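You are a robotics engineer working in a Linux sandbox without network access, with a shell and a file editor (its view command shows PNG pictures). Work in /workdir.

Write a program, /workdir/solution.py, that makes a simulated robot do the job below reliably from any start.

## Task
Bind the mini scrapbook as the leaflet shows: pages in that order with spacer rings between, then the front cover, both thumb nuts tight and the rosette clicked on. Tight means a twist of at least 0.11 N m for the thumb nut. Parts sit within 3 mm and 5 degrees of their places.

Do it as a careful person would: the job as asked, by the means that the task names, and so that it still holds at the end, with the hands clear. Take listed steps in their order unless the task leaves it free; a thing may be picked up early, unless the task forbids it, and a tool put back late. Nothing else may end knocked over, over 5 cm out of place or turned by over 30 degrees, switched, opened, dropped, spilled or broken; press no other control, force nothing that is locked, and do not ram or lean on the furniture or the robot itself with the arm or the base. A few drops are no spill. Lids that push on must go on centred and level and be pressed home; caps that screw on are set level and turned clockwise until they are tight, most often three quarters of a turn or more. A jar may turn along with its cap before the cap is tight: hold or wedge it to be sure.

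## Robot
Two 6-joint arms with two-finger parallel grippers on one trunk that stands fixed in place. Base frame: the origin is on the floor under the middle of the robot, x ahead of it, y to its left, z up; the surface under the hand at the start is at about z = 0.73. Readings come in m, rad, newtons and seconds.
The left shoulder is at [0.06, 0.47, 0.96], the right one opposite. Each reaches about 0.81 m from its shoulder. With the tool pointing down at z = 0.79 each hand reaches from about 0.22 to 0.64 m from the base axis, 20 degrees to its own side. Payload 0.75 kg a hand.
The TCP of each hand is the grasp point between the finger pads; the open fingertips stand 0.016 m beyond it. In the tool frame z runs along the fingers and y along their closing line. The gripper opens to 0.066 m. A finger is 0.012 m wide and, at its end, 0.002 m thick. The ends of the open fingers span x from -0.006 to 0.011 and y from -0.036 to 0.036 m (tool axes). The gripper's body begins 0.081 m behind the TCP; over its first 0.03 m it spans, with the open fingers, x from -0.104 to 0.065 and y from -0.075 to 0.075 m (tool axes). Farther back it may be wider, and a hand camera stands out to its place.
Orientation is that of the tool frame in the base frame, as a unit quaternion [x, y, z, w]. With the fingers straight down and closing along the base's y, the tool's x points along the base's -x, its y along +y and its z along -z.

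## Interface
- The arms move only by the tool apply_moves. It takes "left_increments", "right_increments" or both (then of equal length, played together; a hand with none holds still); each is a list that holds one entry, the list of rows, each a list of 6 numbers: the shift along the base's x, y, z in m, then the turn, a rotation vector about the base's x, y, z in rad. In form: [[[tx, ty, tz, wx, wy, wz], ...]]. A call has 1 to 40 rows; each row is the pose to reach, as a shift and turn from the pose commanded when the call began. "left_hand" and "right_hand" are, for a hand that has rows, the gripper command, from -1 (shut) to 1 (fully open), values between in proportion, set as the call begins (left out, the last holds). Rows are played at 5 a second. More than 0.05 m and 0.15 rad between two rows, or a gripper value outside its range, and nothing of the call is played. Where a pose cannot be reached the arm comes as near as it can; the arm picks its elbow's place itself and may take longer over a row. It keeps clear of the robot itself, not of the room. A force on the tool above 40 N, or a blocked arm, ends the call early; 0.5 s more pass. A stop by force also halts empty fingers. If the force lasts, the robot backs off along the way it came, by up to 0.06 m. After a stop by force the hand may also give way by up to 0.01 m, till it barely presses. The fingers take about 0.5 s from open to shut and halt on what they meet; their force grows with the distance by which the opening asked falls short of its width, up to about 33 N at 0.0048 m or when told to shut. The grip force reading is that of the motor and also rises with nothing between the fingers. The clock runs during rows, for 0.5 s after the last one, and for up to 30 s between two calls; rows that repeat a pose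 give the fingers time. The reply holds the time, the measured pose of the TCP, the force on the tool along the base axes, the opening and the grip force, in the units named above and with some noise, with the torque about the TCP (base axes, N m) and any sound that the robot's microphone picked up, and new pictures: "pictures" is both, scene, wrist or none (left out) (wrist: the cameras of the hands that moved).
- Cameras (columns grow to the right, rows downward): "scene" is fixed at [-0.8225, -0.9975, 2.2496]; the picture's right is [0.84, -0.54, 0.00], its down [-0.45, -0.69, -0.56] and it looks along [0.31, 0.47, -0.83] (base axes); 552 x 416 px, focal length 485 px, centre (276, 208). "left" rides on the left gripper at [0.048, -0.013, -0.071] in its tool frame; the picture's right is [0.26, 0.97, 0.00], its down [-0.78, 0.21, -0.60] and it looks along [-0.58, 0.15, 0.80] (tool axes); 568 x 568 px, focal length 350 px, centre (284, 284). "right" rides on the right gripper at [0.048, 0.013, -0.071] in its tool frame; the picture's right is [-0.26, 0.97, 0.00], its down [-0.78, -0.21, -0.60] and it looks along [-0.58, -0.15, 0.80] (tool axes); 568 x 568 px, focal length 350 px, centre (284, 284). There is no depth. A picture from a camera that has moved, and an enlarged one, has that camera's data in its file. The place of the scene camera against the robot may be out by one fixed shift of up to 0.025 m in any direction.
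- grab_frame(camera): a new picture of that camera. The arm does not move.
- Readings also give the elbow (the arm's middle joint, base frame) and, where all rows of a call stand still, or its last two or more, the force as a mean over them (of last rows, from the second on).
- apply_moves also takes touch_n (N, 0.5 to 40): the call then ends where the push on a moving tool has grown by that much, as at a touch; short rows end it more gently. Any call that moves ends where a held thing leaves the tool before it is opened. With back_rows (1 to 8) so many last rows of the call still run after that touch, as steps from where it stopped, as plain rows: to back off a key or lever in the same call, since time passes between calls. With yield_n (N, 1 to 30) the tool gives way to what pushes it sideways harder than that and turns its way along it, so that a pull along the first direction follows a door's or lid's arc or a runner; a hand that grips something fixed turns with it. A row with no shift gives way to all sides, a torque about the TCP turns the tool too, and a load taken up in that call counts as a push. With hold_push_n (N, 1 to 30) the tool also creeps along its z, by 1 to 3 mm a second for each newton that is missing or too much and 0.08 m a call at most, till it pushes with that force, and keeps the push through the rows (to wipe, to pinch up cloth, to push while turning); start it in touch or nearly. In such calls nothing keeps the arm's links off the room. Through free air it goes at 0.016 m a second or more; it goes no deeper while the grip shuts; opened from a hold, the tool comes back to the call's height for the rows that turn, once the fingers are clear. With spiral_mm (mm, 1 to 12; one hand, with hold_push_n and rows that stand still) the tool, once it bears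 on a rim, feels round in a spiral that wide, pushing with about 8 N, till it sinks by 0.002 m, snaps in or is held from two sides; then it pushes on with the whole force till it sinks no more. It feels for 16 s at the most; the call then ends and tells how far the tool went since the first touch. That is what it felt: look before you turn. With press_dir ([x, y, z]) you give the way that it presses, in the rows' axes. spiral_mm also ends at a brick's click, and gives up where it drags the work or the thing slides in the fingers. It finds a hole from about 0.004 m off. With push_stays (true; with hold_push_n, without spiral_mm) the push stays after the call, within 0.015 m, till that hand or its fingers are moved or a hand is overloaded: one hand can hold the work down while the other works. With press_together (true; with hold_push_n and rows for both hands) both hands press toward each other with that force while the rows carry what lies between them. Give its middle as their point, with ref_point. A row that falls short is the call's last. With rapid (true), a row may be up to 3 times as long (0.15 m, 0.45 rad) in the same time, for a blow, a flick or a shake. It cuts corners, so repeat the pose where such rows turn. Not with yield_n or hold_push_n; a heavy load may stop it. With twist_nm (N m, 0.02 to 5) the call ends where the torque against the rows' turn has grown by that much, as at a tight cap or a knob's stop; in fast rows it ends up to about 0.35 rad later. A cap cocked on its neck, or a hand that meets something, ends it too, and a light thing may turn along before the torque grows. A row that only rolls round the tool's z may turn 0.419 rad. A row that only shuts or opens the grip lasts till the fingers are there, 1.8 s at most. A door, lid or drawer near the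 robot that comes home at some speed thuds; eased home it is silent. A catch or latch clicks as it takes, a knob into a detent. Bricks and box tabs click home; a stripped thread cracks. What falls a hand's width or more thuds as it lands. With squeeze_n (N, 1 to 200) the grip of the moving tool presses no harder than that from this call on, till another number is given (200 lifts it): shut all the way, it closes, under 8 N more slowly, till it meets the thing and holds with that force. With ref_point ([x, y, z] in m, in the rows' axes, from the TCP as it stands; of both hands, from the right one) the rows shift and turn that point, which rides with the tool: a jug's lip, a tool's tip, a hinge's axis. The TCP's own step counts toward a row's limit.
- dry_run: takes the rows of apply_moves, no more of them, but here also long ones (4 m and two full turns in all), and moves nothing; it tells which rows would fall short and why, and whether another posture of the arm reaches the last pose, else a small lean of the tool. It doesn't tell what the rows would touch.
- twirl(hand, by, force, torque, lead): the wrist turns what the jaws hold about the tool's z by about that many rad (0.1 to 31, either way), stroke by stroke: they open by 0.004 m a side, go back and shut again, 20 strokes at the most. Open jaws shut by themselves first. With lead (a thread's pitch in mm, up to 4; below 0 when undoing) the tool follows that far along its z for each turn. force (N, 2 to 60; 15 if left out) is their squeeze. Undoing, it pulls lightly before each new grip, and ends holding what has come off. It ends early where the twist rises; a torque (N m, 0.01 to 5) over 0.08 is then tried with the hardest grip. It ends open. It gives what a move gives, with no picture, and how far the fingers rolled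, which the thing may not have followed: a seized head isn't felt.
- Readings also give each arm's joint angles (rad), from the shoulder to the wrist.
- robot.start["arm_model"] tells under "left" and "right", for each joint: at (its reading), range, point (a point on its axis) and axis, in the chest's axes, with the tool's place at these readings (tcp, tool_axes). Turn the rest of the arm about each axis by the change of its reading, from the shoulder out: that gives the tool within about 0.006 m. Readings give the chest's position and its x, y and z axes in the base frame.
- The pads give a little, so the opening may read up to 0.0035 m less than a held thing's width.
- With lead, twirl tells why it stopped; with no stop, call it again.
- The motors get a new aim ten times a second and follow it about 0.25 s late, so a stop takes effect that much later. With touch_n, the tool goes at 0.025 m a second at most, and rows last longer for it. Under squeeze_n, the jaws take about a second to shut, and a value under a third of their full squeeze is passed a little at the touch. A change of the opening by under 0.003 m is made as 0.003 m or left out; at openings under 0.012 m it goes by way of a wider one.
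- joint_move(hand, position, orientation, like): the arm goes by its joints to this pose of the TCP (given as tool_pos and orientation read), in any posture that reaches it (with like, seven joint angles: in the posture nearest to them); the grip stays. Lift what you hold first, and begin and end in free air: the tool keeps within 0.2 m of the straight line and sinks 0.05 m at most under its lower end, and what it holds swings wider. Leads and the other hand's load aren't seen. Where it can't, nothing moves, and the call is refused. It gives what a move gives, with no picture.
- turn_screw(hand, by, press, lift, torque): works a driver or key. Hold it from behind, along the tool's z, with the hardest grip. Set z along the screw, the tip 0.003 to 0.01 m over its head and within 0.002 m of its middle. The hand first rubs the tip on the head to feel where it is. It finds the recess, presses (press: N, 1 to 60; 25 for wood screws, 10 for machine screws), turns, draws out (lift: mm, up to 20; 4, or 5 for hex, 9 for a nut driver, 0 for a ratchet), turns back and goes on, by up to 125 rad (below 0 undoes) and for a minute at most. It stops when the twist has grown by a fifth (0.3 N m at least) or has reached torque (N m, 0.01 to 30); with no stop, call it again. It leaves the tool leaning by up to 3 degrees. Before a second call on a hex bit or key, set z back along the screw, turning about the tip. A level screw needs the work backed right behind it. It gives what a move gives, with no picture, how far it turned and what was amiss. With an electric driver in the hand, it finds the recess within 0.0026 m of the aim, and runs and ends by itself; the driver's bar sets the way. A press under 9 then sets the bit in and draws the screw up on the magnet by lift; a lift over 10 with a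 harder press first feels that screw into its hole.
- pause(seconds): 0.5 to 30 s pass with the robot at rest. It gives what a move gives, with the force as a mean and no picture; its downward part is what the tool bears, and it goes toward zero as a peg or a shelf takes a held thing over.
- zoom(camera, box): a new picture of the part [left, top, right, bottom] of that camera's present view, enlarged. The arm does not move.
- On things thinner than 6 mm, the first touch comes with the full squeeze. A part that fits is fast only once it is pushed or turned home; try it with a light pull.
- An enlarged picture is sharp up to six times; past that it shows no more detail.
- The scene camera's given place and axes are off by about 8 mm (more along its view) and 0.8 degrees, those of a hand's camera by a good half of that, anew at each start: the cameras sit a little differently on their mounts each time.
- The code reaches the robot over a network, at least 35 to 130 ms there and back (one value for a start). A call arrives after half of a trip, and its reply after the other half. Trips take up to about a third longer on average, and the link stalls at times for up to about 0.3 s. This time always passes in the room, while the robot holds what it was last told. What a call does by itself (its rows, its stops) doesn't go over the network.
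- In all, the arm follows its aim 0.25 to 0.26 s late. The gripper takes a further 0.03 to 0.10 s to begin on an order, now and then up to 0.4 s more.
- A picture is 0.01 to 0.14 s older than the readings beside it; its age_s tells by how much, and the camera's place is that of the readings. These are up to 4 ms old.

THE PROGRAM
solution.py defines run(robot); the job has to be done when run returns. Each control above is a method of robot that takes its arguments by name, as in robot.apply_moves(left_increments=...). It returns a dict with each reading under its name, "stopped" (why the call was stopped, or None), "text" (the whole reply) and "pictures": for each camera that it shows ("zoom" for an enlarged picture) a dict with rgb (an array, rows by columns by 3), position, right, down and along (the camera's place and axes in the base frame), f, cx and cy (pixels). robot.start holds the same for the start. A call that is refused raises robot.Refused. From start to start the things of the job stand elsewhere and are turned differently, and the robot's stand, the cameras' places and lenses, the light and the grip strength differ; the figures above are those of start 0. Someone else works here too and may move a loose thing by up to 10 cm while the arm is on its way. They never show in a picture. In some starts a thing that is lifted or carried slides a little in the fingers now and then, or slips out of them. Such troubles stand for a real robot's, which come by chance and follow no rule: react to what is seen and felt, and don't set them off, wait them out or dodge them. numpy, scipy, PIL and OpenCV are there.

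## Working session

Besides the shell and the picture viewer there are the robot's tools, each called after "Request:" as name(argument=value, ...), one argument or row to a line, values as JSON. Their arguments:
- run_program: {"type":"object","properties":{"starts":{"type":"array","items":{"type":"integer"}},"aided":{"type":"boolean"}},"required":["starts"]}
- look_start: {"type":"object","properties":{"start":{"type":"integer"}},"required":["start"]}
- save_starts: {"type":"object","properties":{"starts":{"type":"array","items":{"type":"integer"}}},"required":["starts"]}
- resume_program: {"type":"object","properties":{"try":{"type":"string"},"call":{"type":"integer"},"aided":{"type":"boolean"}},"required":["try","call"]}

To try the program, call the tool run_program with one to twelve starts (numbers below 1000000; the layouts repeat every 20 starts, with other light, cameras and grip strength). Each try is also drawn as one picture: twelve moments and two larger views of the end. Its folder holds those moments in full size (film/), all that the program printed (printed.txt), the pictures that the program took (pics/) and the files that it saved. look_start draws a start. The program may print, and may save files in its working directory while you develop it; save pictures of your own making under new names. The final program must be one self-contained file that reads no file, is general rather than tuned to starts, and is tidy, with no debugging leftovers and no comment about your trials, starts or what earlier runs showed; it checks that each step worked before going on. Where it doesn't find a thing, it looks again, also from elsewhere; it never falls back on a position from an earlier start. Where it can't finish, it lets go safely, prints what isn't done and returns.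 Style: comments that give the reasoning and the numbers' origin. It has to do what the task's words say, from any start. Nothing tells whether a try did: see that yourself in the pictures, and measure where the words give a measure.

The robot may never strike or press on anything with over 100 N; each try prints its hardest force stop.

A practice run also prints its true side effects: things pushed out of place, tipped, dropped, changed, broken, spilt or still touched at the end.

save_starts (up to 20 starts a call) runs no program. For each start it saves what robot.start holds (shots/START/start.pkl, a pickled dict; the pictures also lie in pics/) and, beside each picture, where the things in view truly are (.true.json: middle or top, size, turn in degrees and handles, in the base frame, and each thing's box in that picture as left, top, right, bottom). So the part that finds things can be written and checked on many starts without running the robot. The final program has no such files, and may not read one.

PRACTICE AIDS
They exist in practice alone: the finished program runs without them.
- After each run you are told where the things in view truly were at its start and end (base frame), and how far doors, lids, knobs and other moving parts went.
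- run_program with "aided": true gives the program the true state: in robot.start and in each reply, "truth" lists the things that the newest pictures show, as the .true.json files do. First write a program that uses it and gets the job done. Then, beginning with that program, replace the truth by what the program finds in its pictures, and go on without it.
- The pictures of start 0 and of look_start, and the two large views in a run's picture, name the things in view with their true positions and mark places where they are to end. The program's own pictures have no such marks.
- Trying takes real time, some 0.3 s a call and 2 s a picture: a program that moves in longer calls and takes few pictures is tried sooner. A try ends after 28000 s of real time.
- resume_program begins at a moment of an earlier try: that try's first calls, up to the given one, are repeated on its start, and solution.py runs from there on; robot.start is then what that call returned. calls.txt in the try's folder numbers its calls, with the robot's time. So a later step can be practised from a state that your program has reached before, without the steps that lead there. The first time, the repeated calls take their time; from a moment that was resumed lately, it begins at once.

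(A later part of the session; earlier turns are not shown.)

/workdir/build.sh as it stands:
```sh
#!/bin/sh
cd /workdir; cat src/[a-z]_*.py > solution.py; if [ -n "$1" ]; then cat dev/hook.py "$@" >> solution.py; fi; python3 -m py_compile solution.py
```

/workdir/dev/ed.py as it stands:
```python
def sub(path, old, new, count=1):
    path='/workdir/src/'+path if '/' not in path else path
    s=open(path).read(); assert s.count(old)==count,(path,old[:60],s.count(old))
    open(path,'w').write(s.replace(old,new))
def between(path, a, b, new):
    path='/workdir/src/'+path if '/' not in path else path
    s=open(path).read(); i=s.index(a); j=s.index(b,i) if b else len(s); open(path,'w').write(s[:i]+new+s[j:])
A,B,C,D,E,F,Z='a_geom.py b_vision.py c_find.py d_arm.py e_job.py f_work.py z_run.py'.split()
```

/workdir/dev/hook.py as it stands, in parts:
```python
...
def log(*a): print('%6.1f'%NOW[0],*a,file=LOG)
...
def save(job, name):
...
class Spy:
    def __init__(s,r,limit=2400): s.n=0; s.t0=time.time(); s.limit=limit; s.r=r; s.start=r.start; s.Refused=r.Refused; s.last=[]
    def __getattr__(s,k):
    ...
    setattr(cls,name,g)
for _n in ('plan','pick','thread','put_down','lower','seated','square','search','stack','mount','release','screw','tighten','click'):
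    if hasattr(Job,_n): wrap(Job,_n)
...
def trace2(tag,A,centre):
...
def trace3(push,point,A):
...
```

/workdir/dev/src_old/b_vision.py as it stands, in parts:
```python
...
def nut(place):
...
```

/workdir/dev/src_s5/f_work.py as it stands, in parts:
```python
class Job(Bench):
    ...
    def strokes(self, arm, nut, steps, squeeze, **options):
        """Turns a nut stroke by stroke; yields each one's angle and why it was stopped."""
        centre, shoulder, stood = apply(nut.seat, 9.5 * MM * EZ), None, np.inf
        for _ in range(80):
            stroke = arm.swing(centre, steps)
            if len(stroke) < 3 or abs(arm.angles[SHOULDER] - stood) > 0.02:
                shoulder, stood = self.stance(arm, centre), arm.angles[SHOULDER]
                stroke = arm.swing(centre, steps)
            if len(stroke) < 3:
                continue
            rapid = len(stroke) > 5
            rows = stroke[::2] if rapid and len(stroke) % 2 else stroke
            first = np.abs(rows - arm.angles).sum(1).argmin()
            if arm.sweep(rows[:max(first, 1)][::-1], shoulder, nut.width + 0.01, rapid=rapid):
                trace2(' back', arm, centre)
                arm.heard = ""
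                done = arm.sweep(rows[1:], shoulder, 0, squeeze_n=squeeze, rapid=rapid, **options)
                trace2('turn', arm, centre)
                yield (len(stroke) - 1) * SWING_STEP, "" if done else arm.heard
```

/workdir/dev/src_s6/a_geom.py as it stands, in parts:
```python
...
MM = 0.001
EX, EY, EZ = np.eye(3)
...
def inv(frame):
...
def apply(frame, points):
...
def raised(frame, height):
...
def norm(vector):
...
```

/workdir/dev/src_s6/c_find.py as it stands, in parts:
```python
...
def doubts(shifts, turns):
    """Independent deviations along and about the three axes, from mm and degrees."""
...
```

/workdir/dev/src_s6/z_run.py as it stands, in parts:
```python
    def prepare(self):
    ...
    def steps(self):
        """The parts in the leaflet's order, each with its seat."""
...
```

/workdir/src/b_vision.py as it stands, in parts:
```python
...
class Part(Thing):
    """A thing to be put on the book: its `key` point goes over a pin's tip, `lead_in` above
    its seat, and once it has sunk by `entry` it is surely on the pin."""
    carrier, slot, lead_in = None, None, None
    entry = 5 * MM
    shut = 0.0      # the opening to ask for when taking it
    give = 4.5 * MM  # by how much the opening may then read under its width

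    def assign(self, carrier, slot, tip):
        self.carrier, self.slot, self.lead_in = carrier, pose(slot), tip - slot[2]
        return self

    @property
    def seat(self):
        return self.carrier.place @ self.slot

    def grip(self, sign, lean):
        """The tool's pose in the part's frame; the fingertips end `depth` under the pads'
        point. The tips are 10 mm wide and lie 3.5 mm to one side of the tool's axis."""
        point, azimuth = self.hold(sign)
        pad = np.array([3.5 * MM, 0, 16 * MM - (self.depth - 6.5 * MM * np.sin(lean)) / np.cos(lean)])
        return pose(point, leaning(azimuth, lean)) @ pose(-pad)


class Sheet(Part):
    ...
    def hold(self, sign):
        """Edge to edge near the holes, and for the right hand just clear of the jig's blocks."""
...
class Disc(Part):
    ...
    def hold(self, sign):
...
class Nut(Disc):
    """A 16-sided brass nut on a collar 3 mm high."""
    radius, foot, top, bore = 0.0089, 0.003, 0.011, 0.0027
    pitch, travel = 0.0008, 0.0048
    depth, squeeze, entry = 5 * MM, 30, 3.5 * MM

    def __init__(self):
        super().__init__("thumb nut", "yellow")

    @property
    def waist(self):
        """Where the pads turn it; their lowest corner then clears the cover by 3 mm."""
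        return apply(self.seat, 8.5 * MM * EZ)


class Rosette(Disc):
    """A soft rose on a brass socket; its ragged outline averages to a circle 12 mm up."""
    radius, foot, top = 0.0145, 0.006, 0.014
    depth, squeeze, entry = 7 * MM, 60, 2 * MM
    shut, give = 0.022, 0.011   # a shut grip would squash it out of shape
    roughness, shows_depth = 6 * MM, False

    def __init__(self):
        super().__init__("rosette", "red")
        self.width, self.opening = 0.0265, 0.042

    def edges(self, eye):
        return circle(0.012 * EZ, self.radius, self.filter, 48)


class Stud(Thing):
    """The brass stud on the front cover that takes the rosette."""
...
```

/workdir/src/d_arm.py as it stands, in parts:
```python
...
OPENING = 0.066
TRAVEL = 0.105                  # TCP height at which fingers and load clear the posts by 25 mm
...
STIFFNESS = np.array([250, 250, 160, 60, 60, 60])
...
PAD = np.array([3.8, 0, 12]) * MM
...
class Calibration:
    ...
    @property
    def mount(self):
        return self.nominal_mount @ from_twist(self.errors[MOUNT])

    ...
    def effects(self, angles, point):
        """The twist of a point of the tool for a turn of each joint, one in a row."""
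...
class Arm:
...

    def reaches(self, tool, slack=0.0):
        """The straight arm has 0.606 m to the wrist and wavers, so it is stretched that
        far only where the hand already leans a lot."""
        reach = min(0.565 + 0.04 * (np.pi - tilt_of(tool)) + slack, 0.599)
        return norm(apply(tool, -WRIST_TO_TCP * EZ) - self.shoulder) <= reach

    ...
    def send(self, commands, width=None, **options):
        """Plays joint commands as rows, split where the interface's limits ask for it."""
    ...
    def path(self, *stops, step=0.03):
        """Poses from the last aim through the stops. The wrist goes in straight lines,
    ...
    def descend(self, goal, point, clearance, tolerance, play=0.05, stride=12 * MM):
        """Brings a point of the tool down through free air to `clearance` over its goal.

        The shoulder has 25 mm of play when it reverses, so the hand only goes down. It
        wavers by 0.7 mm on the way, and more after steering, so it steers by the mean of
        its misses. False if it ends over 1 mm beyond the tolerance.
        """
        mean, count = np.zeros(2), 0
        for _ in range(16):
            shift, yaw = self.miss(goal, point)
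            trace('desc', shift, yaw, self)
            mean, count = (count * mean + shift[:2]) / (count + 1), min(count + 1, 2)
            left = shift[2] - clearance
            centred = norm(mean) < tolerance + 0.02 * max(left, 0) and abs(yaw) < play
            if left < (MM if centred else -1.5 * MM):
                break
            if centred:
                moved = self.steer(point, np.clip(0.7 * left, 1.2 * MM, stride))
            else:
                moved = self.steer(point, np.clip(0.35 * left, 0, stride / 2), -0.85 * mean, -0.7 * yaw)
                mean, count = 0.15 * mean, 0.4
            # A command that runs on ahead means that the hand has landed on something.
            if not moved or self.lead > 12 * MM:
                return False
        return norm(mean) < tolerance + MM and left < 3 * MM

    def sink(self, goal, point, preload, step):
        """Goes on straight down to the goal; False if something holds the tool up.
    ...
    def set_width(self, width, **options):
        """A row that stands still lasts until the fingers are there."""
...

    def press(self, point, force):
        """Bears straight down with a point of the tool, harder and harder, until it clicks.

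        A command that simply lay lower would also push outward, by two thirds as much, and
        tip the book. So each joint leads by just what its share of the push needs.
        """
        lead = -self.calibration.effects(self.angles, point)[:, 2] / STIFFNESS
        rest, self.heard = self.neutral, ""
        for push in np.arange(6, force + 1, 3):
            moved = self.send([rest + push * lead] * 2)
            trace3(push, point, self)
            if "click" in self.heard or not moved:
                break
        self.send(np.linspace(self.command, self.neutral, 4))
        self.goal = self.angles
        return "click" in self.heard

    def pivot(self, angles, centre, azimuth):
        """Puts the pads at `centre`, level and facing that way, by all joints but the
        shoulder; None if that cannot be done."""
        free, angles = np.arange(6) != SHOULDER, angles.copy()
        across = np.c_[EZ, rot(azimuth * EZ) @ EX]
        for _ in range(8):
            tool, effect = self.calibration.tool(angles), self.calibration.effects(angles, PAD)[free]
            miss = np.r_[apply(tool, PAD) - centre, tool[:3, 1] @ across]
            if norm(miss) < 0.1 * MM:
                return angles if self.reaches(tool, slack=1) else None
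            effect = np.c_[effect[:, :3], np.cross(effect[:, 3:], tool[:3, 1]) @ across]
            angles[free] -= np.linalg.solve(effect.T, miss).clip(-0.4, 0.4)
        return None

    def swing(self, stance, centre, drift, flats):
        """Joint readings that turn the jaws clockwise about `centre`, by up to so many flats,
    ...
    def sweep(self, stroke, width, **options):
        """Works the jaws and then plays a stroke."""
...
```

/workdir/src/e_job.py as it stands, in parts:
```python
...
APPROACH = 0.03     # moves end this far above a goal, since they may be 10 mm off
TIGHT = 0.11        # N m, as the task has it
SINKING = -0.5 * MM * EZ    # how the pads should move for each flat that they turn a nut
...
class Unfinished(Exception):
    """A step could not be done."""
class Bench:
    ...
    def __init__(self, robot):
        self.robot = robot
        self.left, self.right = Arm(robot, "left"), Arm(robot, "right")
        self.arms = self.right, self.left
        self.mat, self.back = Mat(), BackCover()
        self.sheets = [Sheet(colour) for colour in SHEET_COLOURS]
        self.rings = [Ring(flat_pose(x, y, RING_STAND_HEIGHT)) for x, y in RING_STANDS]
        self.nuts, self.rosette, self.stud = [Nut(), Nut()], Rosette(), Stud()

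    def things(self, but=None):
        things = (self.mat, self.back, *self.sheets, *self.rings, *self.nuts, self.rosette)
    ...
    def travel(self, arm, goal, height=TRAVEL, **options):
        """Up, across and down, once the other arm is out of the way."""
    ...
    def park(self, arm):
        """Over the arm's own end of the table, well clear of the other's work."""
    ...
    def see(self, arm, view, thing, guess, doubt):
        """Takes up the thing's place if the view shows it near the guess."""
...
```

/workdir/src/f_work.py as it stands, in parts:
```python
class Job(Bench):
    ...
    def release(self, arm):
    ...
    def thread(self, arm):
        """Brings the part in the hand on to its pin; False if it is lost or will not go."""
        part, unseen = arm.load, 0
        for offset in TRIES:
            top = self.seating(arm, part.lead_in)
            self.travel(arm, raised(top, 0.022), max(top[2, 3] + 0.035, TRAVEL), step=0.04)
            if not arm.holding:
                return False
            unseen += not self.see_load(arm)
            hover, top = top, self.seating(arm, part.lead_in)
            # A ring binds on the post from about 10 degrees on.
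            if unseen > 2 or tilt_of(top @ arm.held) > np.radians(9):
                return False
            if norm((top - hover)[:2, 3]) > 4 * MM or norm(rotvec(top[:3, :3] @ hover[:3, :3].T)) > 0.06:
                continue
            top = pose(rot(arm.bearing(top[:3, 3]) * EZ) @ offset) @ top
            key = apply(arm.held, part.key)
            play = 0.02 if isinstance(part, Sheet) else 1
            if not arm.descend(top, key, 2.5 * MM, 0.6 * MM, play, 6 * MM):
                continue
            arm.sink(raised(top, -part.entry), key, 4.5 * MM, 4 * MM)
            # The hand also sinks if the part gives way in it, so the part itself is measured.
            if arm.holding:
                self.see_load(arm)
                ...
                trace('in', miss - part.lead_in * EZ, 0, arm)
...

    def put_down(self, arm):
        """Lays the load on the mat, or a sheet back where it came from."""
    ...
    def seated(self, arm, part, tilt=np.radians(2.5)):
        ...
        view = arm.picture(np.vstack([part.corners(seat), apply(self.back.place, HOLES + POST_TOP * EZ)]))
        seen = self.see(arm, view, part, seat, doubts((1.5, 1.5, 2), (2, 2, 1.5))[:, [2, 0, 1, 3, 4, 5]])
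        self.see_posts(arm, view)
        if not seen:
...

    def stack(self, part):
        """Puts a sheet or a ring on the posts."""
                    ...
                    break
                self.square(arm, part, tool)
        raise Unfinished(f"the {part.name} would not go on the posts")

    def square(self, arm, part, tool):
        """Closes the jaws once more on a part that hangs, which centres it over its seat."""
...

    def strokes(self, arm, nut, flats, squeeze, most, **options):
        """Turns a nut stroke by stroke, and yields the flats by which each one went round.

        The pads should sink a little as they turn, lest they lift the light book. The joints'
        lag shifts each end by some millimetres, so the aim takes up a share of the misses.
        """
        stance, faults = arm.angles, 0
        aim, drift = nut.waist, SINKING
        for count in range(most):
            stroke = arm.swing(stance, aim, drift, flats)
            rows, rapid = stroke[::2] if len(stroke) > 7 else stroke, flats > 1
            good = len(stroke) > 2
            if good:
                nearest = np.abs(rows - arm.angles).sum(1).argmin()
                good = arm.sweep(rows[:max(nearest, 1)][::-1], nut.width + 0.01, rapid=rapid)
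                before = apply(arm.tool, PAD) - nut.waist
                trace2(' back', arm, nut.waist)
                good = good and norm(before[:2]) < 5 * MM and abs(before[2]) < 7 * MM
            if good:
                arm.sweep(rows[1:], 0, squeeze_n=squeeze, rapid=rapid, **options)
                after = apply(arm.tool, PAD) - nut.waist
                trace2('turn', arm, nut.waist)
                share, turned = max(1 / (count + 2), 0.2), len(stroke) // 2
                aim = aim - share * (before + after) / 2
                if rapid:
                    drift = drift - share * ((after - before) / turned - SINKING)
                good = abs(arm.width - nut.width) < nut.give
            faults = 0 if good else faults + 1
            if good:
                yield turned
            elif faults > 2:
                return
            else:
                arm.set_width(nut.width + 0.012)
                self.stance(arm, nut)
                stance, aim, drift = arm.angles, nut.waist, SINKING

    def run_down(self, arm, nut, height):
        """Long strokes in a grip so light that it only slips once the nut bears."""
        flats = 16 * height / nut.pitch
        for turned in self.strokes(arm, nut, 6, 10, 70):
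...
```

```bash
cd /workdir && for s in 15; do echo == $s; awk '/> run_down/{p=1} p' runs/029_start$s/log.txt | grep -v -e PIC -e TRUTH | awk '$1>440 && $1<545' | cut -c1-150; done;  awk '/> run_down/{p=1} p' runs/029_start0/log.txt | awk '$1>357' | cut -c1-150
```

```text
== 15
 440.6  back -0.1 1.6 z-1.1 az -7 lean 29 w 28.3 g 0 tw 0.02 e [  2  -3 -34 -11  14   0] [(548, 31, 806, -7, 0)]
 443.8 turn 1.0 -0.7 z1.2 az -75 lean 29 w 16.4 g 9 tw 0.01 e [ -8 -15 -26  20   6 -15] [(547, 28, 813, -53, 2)]
 446.2  back 0.1 0.8 z-0.2 az -7 lean 29 w 27.4 g 0 tw -0.00 e [  1  -4 -33  -8  15  -2] [(548, 31, 806, -53, 0)]
 449.5 turn 1.2 0.5 z1.8 az -76 lean 30 w 16.4 g 9 tw -0.01 e [ -3 -16 -24   3   6   2] [(548, 29, 811, -98, 1)]
 452.0  back -0.3 -0.5 z1.0 az -7 lean 29 w 27.4 g 0 tw -0.00 e [ -1  -5 -27  -9   9  -2] [(548, 31, 806, -98, 0)]
 454.9 turn -1.7 0.4 z-4.1 az -75 lean 29 w 16.4 g 9 tw -0.02 e [ -4 -14 -43  12  20  -4] [(548, 30, 807, -142, 0)]
 457.5  back 0.2 -0.9 z2.0 az -7 lean 29 w 28.3 g 0 tw 0.00 e [  0  -6 -20 -14   6   8] [(548, 31, 806, -142, 0)]
 460.4 turn -0.4 0.6 z-0.6 az -76 lean 29 w 16.4 g 9 tw 0.02 e [ -7 -15 -29  23   9 -12] [(548, 29, 809, 172, 1)]
 462.8  back -1.5 -0.0 z-1.0 az -7 lean 29 w 27.4 g 0 tw 0.03 e [ -1  -2 -37 -11  15   3] [(548, 31, 806, 172, 0)]
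 465.6 turn 0.2 -0.8 z-0.6 az -75 lean 29 w 16.4 g 9 tw -0.02 e [ -8 -15 -30  22   9 -16] [(547, 29, 811, 127, 2)]
 467.8  back -0.5 0.1 z0.4 az -7 lean 29 w 27.4 g 0 tw 0.03 e [  0  -5 -27 -14   8   5] [(548, 31, 806, 128, 0)]
 470.9 turn 1.1 0.2 z1.2 az -76 lean 29 w 16.4 g 9 tw 0.00 e [ -7 -16 -24  16   7  -6] [(548, 29, 811, 82, 2)]
 470.9 > tighten left thumb nut
 473.6  back -5.1 -1.8 z-5.3 az -30 lean 22 w 27.4 g 0 tw -0.01 e [ -3  -8 -37   2  16  -5] [(548, 31, 806, 83, 0)]
 474.5   width 29.8 -> 30.2 force 0.0
 474.5 > stance left thumb nut
 476.3    l desc [-4.9  2.2 32.5] 0.0 [-17.1  13.8   0.2] w 34.4 lead -11.7 []
 477.3    l desc [ 0.9 -0.8 32.6] 0.0 [ 3.5 -2.7  3.9] w 34.4 lead -7.4 []
 478.7    l desc [ 1.8 -1.3 20.9] -0.0 [ 2.3 -1.3  3.5] w 34.4 lead -7.1 []
 480.0    l desc [ 0.9 -0.9  8.4] -0.1 [ 2.8 -2.2  4.4] w 34.4 lead -7.6 []
 481.0    l desc [ 1.2 -1.6  3.6] -0.2 [ 2.8 -2.   4.5] w 34.4 lead -6.9 []
 481.8    l desc [ 0.6 -0.8  0.2] -0.0 [-2.4  2.9  2.8] w 34.4 lead -8.2 []
 483.5  back -6.3 -0.6 z-9.7 az -30 lean 22 w 28.3 g 0 tw -0.01 e [ -1 -12 -42  -2  19   0] [(548, 31, 806, 83, 0)]
 484.4   width 29.8 -> 28.3 force 0.0
 484.4 > stance left thumb nut
 486.4    l desc [-5.1  0.5 33.2] 0.1 [-15.9  13.    0.4] w 34.4 lead -11.0 []
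 487.4    l desc [-0.2 -1.4 32.8] 0.0 [ 0.6 -0.2  4. ] w 34.4 lead -6.8 []
 488.8    l desc [-0.2 -1.  18.9] -0.1 [-3.6  2.6  2.1] w 34.4 lead -8.7 []
 490.1    l desc [ 0.5 -1.3  8.7] -0.1 [ 3.1 -3.   3.7] w 34.4 lead -6.9 []
 491.1    l desc [ 0.2 -0.8  2.2] -0.2 [ 0.3 -1.1  4.8] w 34.4 lead -7.6 []
 491.9    l desc [ 1.  -0.8  1.5] -0.2 [ 2.2 -3.2  3.2] w 34.4 lead -7.1 []
 492.7    l desc [ 0.9 -0.5 -1.1] -0.2 [-0.9  0.4  2.9] w 34.4 lead -8.5 []
 494.2  back -2.5 -1.0 z-4.0 az -30 lean 23 w 28.3 g 0 tw 0.03 e [  0 -13 -27  -4  14   8] [(548, 31, 806, 83, 0)]
 497.0 turn -2.8 -0.3 z-6.5 az -53 lean 23 w 15.7 g 33 tw 0.01 e [ -3 -13 -30   9  12 -10] [(547, 31, 805, 60, 0)]
 499.0  back -6.4 -0.1 z-6.9 az -30 lean 22 w 27.5 g 0 tw 0.02 e [  1 -10 -40  -6  10   6] [(547, 31, 806, 60, 0)]
 500.0   width 29.8 -> 30.6 force 0.1
 500.0 > stance left thumb nut
 501.7    l desc [-5.2  0.7 32.8] -0.1 [-17.3  13.9   0.1] w 33.7 lead -11.4 []
 502.7    l desc [-2.6  0.1 27.9] -0.1 [-13.9  11.8   1.4] w 33.7 lead -11.8 []
 503.7    l desc [ 2.8 -1.3 27.4] 0.1 [ 2.3 -1.1  3.7] w 33.7 lead -6.9 []
 504.7    l desc [ 1.5  0.1 20.7] 0.1 [ 1.6 -1.7  4.7] w 33.7 lead -6.9 []
 506.0    l desc [0.5 1.1 7. ] -0.0 [-6.9  6.2  2.5] w 33.7 lead -8.6 []
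 507.0    l desc [0.9 0.4 3.5] -0.0 [-2.3  0.7  2.9] w 33.7 lead -7.6 []
 507.8    l desc [0.8 0.8 0.6] -0.1 [ 4.  -2.6  3.5] w 33.7 lead -8.4 []
 509.4  back -5.6 -1.7 z-12.5 az -30 lean 23 w 27.5 g 0 tw 0.02 e [ -1 -20 -36  -6  14   2] [(547, 31, 806, 60, 0)]
 510.3   width 29.8 -> 30.6 force 0.0
 510.3 > stance left thumb nut
 512.3    l desc [-4.2  0.9 35.2] -0.0 [-7.   6.4  3.1] w 33.7 lead -9.0 []
 513.3    l desc [-1.2 -0.2 29.8] -0.0 [-4.1  4.3  2.7] w 33.7 lead -9.7 []
 514.7    l desc [ 0.1 -1.1 21.1] 0.0 [ 2.9 -1.3  3.2] w 33.7 lead -6.4 []
 516.0    l desc [-0.2 -0.8  8. ] -0.1 [ 3.1 -2.2  3.9] w 33.7 lead -7.5 []
 517.0    l desc [-0.  -0.9  3.4] -0.1 [ 1.7 -2.5  3.8] w 33.7 lead -6.9 []
 517.8    l desc [-0.3 -0.7 -0.3] -0.1 [-5.6  4.8  2.7] w 33.7 lead -8.5 []
 519.4  back -3.9 -1.4 z-5.4 az -30 lean 23 w 27.5 g 0 tw -0.03 e [  0 -17 -18  -7   4   3] [(547, 31, 806, 60, 0)]
 521.8 turn -2.8 -0.2 z-6.7 az -53 lean 23 w 16.7 g 34 tw 0.01 e [ -4 -18 -20  11   4 -10] [(547, 31, 805, 37, 0)]
 523.7  back -4.9 -0.8 z-7.5 az -30 lean 22 w 27.7 g 0 tw 0.02 e [  0 -14 -34  -6  14   7] [(547, 31, 805, 37, 0)]
 524.7   width 29.8 -> 30.8 force 0.2
 524.7 > stance left thumb nut
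 526.7    l desc [-3.9  0.5 32.7] 0.1 [-16.   13.2  -0.4] w 33.8 lead -11.5 []
 527.7    l desc [-0.3 -1.3 30.7] -0.1 [-2.6  2.3  2.2] w 33.8 lead -8.7 []
 529.0    l desc [-0.5 -1.1 20.4] -0.1 [ 2.3 -2.3  3.7] w 33.8 lead -7.0 []
 530.4    l desc [-0.6 -0.7  7.9] -0.3 [ 2.9 -2.   4.3] w 33.8 lead -7.5 []
 531.4    l desc [-0.2 -0.5  3.3] -0.3 [ 2.3 -2.8  4.2] w 33.8 lead -6.9 []
 532.2    l desc [-0.5 -0.4  1.6] -0.3 [ 3.3 -2.6  3. ] w 33.8 lead -6.6 []
 533.0    l desc [-0.7  0.2 -2.3] -0.3 [-2.4  1.3  3.2] w 33.8 lead -9.3 []
 534.5  back -4.7 -0.6 z-5.6 az -30 lean 22 w 27.7 g 0 tw 0.02 e [  1 -16 -23  -8   0   4] [(547, 31, 805, 37, 0)]
 536.9 turn -3.9 0.6 z-5.7 az -53 lean 22 w 15.7 g 33 tw 0.01 e [ -2 -11 -30  10   7  -8] [(548, 31, 805, 14, 0)]
 538.9  back -5.2 -1.0 z-4.9 az -30 lean 22 w 27.5 g 0 tw 0.02 e [ -2  -7 -39   1  13  -3] [(548, 31, 805, 14, 0)]
 539.9   width 29.8 -> 30.6 force 0.0
 539.9 > stance left thumb nut
 541.6    l desc [-3.9  1.1 33.4] 0.2 [-15.4  12.9  -0.6] w 33.7 lead -10.8 []
 542.6    l desc [-0.5  0.2 29.4] -0.1 [ 4.6 -3.3  3.3] w 33.7 lead -10.1 []
 544.0    l desc [ 0.3 -1.  22. ] -0.1 [ 3.  -2.6  3.7] w 33.7 lead -5.5 []
 357.6 turn 1.3 -0.2 z-0.5 az -91 lean 17 w 16.4 g 10 tw -0.03 e [ -5 -17 -19  21  17 -14] [(495, 31, 807, -67, 1)]
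 359.6  back 0.9 -1.3 z3.2 az -0 lean 18 w 27.2 g 0 tw 0.01 e [  2 -19  -7 -19   4  21] [(496, 31, 806, -68, 0)]
 362.2 turn 0.8 0.3 z1.0 az -90 lean 17 w 16.4 g 10 tw -0.04 e [ -4 -15 -17  21  14 -16] [(496, 31, 806, -157, 0)]
 364.6  back -0.2 -0.6 z-0.2 az 0 lean 18 w 27.2 g 0 tw 0.07 e [ -1 -19 -19 -11  13  12] [(496, 31, 806, -158, 0)]
 367.2 turn -0.4 0.4 z-2.0 az -90 lean 17 w 16.4 g 10 tw -0.02 e [ -3 -17 -22  20  19 -16] [(496, 31, 806, 113, 0)]
 369.6  back 0.2 0.2 z0.9 az 0 lean 18 w 27.2 g 0 tw 0.02 e [  1 -17 -19 -13  12  16] [(496, 31, 806, 113, 0)]
 372.5 turn 0.3 -0.8 z-1.1 az -91 lean 17 w 16.4 g 8 tw -0.01 e [ -4 -18 -18  16  13  -2] [(495, 31, 807, 22, 1)]
 375.0  back -0.4 0.2 z-0.5 az 0 lean 17 w 27.2 g 0 tw 0.04 e [  1 -16 -26 -16  18  16] [(496, 31, 805, 22, 0)]
 377.9 turn -0.0 0.0 z-0.9 az -91 lean 17 w 16.4 g 9 tw -0.03 e [ -3 -17 -20  17  15  -5] [(496, 31, 805, -68, 0)]
 380.3  back -1.0 0.9 z-1.6 az -0 lean 17 w 27.2 g 0 tw -0.01 e [  0 -15 -31 -13  19  16] [(496, 31, 805, -68, 0)]
 383.2 turn 1.0 0.5 z1.7 az -91 lean 18 w 16.4 g 10 tw 0.01 e [ -3 -18 -10  15   8  -5] [(496, 30, 808, -158, 2)]
 385.2  back -0.1 0.3 z1.6 az 0 lean 18 w 27.2 g 0 tw 0.01 e [  1 -14 -24 -14  13  16] [(497, 31, 805, -158, 0)]
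 387.8 turn 0.5 0.2 z0.4 az -91 lean 17 w 16.4 g 9 tw -0.07 e [ -5 -17 -13  22  11 -14] [(496, 30, 806, 113, 1)]
 390.3  back -0.0 0.1 z2.7 az -0 lean 18 w 27.2 g 0 tw 0.03 e [  1 -14 -20 -15   9  20] [(496, 31, 805, 112, 0)]
 392.9 turn 1.2 -0.4 z0.4 az -91 lean 17 w 16.4 g 10 tw -0.02 e [ -5 -18 -11  17   9 -13] [(495, 30, 806, 23, 1)]
 394.7  back -0.7 1.1 z-1.8 az -0 lean 17 w 27.2 g 0 tw 0.02 e [  2 -16 -30 -16  18  18] [(496, 31, 805, 22, 0)]
 397.3 turn -1.4 0.2 z-2.1 az -90 lean 17 w 16.4 g 9 tw -0.01 e [ -3 -17 -19  21  13 -15] [(496, 30, 806, -67, 1)]
 399.8  back -0.4 0.9 z1.0 az 0 lean 18 w 27.2 g 0 tw 0.01 e [  0 -17 -20 -12   5  10] [(496, 31, 804, -68, 0)]
 402.4 turn 0.2 -0.1 z-0.7 az -91 lean 17 w 16.4 g 9 tw -0.01 e [ -3 -14 -22  16  17  -8] [(495, 31, 805, -157, 0)]
 404.9  back 1.2 0.4 z2.7 az 0 lean 18 w 27.2 g 0 tw -0.03 e [  2 -14 -21 -12  11   9] [(496, 31, 804, -158, 0)]
 407.5 turn -0.3 0.9 z0.1 az -90 lean 17 w 16.8 g 11 tw 0.06 e [ -3 -14 -19  20  15 -19] [(496, 31, 805, 118, 1)]
 407.5 > tighten left thumb nut
 410.8  back -3.1 -1.7 z-4.2 az -34 lean 12 w 27.6 g 0 tw 0.03 e [ -2 -16 -21  -1   8   4] [(498, 31, 804, 118, 0)]
 412.5 TEXT stopped in row 5 (left hand): the torque grew by the amount asked; the commanded pose is now the measured one
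 413.3 turn -3.4 0.3 z-5.2 az -39 lean 11 w 15.6 g 33 tw -0.04 e [  0 -17  -7   2   2  -4] [(497, 31, 804, 117, 0)]
 415.1  back -2.1 1.6 z-1.6 az -34 lean 12 w 27.6 g 0 tw 0.01 e [  4 -16 -13  -3  -1  11] [(497, 31, 804, 117, 0)]
 417.6 TEXT stopped in row 6 (left hand): the torque grew by the amount asked; the commanded pose is now the measured one
 418.5 turn -0.8 2.7 z-0.5 az -54 lean 12 w 15.6 g 33 tw 0.13 e [ -1 -17  -3   2  -4  -8] [(500, 30, 804, 105, 1)]
 421.4  back -0.4 -0.3 z-1.4 az -34 lean 12 w 27.6 g 0 tw 0.00 e [  2 -18 -11   0   4   5] [(498, 31, 804, 106, 0)]
 424.0 TEXT stopped in row 6 (left hand): the torque grew by the amount asked; the commanded pose is now the measured one
 424.8 turn 0.1 1.3 z-1.7 az -53 lean 12 w 16.0 g 33 tw 0.03 e [ -1 -15  -9   3   3  -2] [(498, 30, 804, 106, 0)]
 427.2  back -0.3 -0.7 z2.5 az -34 lean 12 w 28.0 g 0 tw -0.05 e [  3 -18   1  -5 -10  10] [(498, 31, 804, 106, 0)]
 429.9 TEXT stopped in row 6 (left hand): the torque grew by the amount asked; the commanded pose is now the measured one
 430.7 turn 1.0 1.8 z0.9 az -53 lean 13 w 16.0 g 33 tw -0.00 e [  0 -15  -8   1   4  -3] [(498, 31, 804, 106, 0)]
 430.7 < tighten True
 432.4   width 29.8 -> 29.6 force 0.0
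 432.4 > seated left thumb nut 
 435.2 TRUTH nut(498,31,804|106|0) rosette(478,-73,764|93|0)
 435.2 PIC 57
 435.2    l see thumb nut 0.94 [ 1.9  0.8 -1.8] 0.5
 435.2    l see back cover 0.96 [ 0.  -0.2 -0.7] 0.2
 435.2 < seated True
```

```bash
cd /workdir && python3 - <<'E'
import sys; sys.path.insert(0,'dev')
from ed import *
sub(B,'''    give = 4.5 * MM  # by how much the opening may then read under its width
''','''    give = 4.5 * MM     # by how much the opening may then read under its width
    catches = False     # whether it takes hold of its pin
''')
sub(B,'''    depth, squeeze, entry = 5 * MM, 30, 3.5 * MM

    def __init__(self):
        super().__init__("thumb nut", "yellow")
''','''    depth, squeeze, entry, catches = 5 * MM, 30, 3.5 * MM, True

    def __init__(self):
        super().__init__("thumb nut", "yellow")
        self.droop = -3 * MM * EZ   # how far from their aim the pads come to turn it
''')
sub(B,'''    depth, squeeze, entry = 7 * MM, 60, 2 * MM
''','''    depth, squeeze, entry, catches = 7 * MM, 60, 3 * MM, True
''')
between(D,'    def press(self','    def pivot(self','''    def press(self, point, force):
        """Bears straight down with a point of the tool, harder and harder, until it snaps.

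        A command that simply lay lower would also push outward, by two thirds as much, and
        tip the book. So each joint leads by just what its share of the push needs.
        """
        lead = -self.calibration.effects(self.angles, point)[:, 2] / STIFFNESS
        rest = self.neutral
        for push in np.arange(4, force + 1, 2.5):
            if self.snapped or not self.send([rest + push * lead] * 2):
                break
            trace3(push, point, self)
        self.send(np.linspace(self.command, self.neutral, 4))
        self.goal = self.angles

''')
sub(D,'''    def reaches(self, tool''','''    @property
    def snapped(self):
        return "snap" in self.heard or "click" in self.heard

    def reaches(self, tool''')
sub(D,'''            if not moved or self.lead > 12 * MM:
                return False
''','''            if not moved or self.lead > 12 * MM:
                return moved and left < 3 * MM and norm(mean) < tolerance + MM
''')
sub(F,'''            arm.sink(raised(top, -part.entry), key, 4.5 * MM, 4 * MM)
            # The hand also''','''            arm.heard = ""
            sunk = arm.sink(raised(top, -part.entry), key, 4.5 * MM, 4 * MM)
            # What may have caught is never lifted again, since the book would come with it.
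            if part.catches and (sunk or arm.snapped):
                return True
            # The hand also''')
sub(F,'''        seen = self.see(arm, view, part, seat, doubts((1.5, 1.5, 2), (2, 2, 1.5))[:, [2, 0, 1, 3, 4, 5]])
''','''        depth = 2 * part.shows_depth
        doubt = doubts((1.5, 1.5, depth), (depth, depth, 1.5))
        seen = self.see(arm, view, part, seat, doubt[:, [2, 0, 1, 3, 4, 5]] if depth else doubt)
''')
sub(F,'''                self.square(arm, part, tool)
''','''                self.regrip(arm, part, tool)
                self.release(arm)
''')
between(F,'    def square(self','    def mount(self','''    def regrip(self, arm, part, tool):
        """Closes the jaws once more on a part that is on its pin, which centres it."""
        self.travel(arm, raised(tool, APPROACH), width=min(part.width + 0.012, OPENING))
        arm.descend(tool, apply(inv(tool), part.seat[:3, 3]), 0, 0.5 * MM, 0.02, 8 * MM)
        arm.set_width(part.shut, squeeze_n=part.squeeze)
        arm.load = part

''')
between(F,'    def strokes(self',None,'''    def strokes(self, arm, nut, flats, squeeze, most, **options):
        """Turns a nut stroke by stroke, and yields the flats by which each one went round.

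        The pads should sink a little as they turn, lest they lift the light book. The joints'
        lag shifts each end by some millimetres, so the aim takes up a share of the misses,
        and a stroke that begins too far off is played with open jaws.
        """
        stance, drift, rapid, faults = arm.angles, SINKING, flats > 1, 0
        while most > 0 and faults < 12:
            stroke = arm.swing(stance, nut.waist - nut.droop, drift, flats)
            rows, turned = stroke[::2] if len(stroke) > 7 else stroke, len(stroke) // 2
            faults += 1
            nearest = np.abs(rows - arm.angles).sum(1).argmin() if turned else 0
            if not (turned and faults % 5 and
                    arm.sweep(rows[:max(nearest, 1)][::-1], nut.width + 0.01, rapid=rapid)):
                arm.set_width(nut.width + 0.012)
                self.stance(arm, nut)
                stance, drift = arm.angles, SINKING
                continue
            before = apply(arm.tool, PAD) - nut.waist
            trace2(' back', arm, nut.waist)
            near = norm(before[:2]) < 4.5 * MM and abs(before[2]) < 5.5 * MM
            arm.sweep(rows[1:], 0 if near else None, squeeze_n=squeeze, rapid=rapid, **options)
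            after = apply(arm.tool, PAD) - nut.waist
            trace2('turn', arm, nut.waist)
            share = 0.25 if near else 0.6
            nut.droop = (nut.droop + share * (before + after) / 2).clip(-0.012, 0.012)
            if rapid:
                drift = drift - share * ((after - before) / turned - SINKING)
            if abs(arm.width - nut.width) < nut.give:
                most, faults = most - 1, 0
                yield turned

    def run_down(self, arm, nut, flats):
        """Long strokes in a grip so light that it only slips once the nut bears."""
        for turned in self.strokes(arm, nut, 6, 10, flats):
            flats -= turned
            if flats < 0:
                return

    def tighten(self, arm, nut):
        """Short strokes in the hardest grip: one that feels the seat, then three past 0.11 N m.

        A weak hand's pads slip at 0.16 N m, too early for the stop that allows for the
        joints' friction, so the plain reading at a stroke's end counts as well.
        """
        for twist, needed, most in ((0.06, 1, 3), (0.13, 3, 8)):
            for _ in self.strokes(arm, nut, 1, 60, most, twist_nm=twist):
                needed -= "torque grew" in arm.heard or arm.twist > TIGHT
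                if not needed:
                    break
            else:
                return False
        return True

    def screw(self, nut):
        """Puts a nut on its post and makes it tight."""
        arm, seated = self.nearest(nut.waist), None
        for _ in range(3):
            turns = [1] * 6
            if seated is None:
                self.release(self.mount(nut))
                nut.place, turns[0] = raised(nut.seat, nut.travel), round(nut.travel / nut.pitch)
            self.stance(arm, nut)
            for count in turns:
                self.run_down(arm, nut, 16 * count)
                tight = self.tighten(arm, nut)
                if tight or arm.width < nut.width / 2:
                    break
            arm.set_width(nut.width + 0.012)
            seated = self.seated(arm, nut, np.radians(6))
            if tight and seated:
                return
        raise Unfinished("a thumb nut would not come tight")

    def click(self, rosette):
        """Presses the rosette on to its stud until it is heard to snap."""
        seated = False
        for _ in range(4):
            if not seated:
                arm = self.mount(rosette)
                tool, key = arm.tool, apply(arm.held, rosette.key)
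            else:
                self.regrip(arm, rosette, tool)
            # Such fits take up to 25 N, and the robot stops at a reading of 40.
            arm.press(key, 30)
            self.release(arm)
            seated = self.seated(arm, rosette)
            if arm.snapped:
                return
        raise Unfinished("the rosette would not snap on")

''')
open('src/z_run.py','a').write('''
    def bind(self):
        """Does the steps in their order, and strikes each off the list once it is checked."""
        self.prepare()
        for part in self.steps():
            {Nut: self.screw, Rosette: self.click}.get(type(part), self.stack)(part)
            self.undone.remove(part)

    def withdraw(self):
        """Lets go of whatever is still held, and takes both hands away from the book."""
        for arm in self.arms:
            if arm.holding and arm.tool[2, 3] > TRAVEL - APPROACH / 2:
                self.put_down(arm)
            if not arm.parked:
                arm.set_width(max(arm.width, min(arm.width + 0.012, OPENING)))
        for arm in sorted(self.arms, key=lambda arm: arm.parked):
            self.park(arm)


def run(robot):
    job = Job(robot)
    try:
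        job.bind()
        print("The scrapbook is bound.")
    except (Unfinished, robot.Refused) as reason:
        print(f"Stopped: {reason}. Not done: {', '.join(part.name for part in job.undone)}.")
    job.withdraw()
''')
sub(E,'''Rosette(), Stud()
''','''Rosette(), Stud()
        self.undone = [*self.sheets, *self.rings, *self.nuts, self.rosette]
''')
sub('dev/hook.py',"'square',","'regrip',")
sub('dev/hook.py',"def __init__(s,r,limit=2400)","def __init__(s,r,limit=3600)")
E
cat > dev/x6.py <<'E'
def run(robot):
    robot=Spy(robot,4200); job=Job(robot); k=-1
    try:
        job.prepare(); save(job,'job0.pkl')
        for k,part in enumerate(job.steps()):
            if isinstance(part,Nut): break
            job.stack(part); job.undone.remove(part)
    except Exception: log(traceback.format_exc()); print(traceback.format_exc()[-200:])
    job.withdraw()
    save(job,'job.pkl'); print('parts',k)
    import resource; print('cpu',time.process_time(),'MB',resource.getrusage(0).ru_maxrss//1024,'real',time.time()-robot.t0)
E
./build.sh dev/x6.py; python3 dev/sheet.py pics/leaf.png 2 700 $(ls shots/0/pics/*scene*.png shots/0/pics/*left*.png); ls shots/0/pics; ls runs/005_start0/pics | head -30
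```

```text
000_left.json
000_left.png
000_left.true.json
000_right.json
000_right.png
000_right.true.json
000_scene.json
000_scene.png
000_scene.true.json
000_left.json
000_left.png
000_right.json
000_right.png
000_scene.json
000_scene.png
002_right.json
002_right.png
006_right.json
006_right.png
009_right.json
009_right.png
013_right.json
013_right.png
014_zoom.json
014_zoom.png
015_right.json
015_right.png
017_zoom.json
017_zoom.png
020_right.json
020_right.png
022_zoom.json
022_zoom.png
025_right.json
025_right.png
026_zoom.json
026_zoom.png
030_right.json
030_right.png
```

```bash
cd /workdir && python3 - <<'E'
import sys; sys.path.insert(0,'dev')
from ed import *
sub(B,'''        """The tool's pose in the part's frame; the fingertips end `depth` under the pads'
        point. The tips are 10 mm wide and lie 3.5 mm to one side of the tool's axis."""
        point, azimuth = self.hold(sign)
        pad = np.array([3.5 * MM, 0, 16 * MM - (self.depth - 6.5 * MM * np.sin(lean)) / np.cos(lean)])
''','''        """The tool's pose in the part's frame; the fingertips end `depth` under the pads'
        point, or on the mat. The tips are 10 mm wide and lie 3.5 mm off the tool's axis."""
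        point, azimuth = self.hold(sign)
        depth = self.depth if self.place is None else min(self.depth, self.place[2, 3] + point[2] + 0.5 * MM)
        pad = np.array([3.5 * MM, 0, 16 * MM - (depth - 6.5 * MM * np.sin(lean)) / np.cos(lean)])
''')
E
./build.sh dev/x6.py
```

```text
(no output)
```

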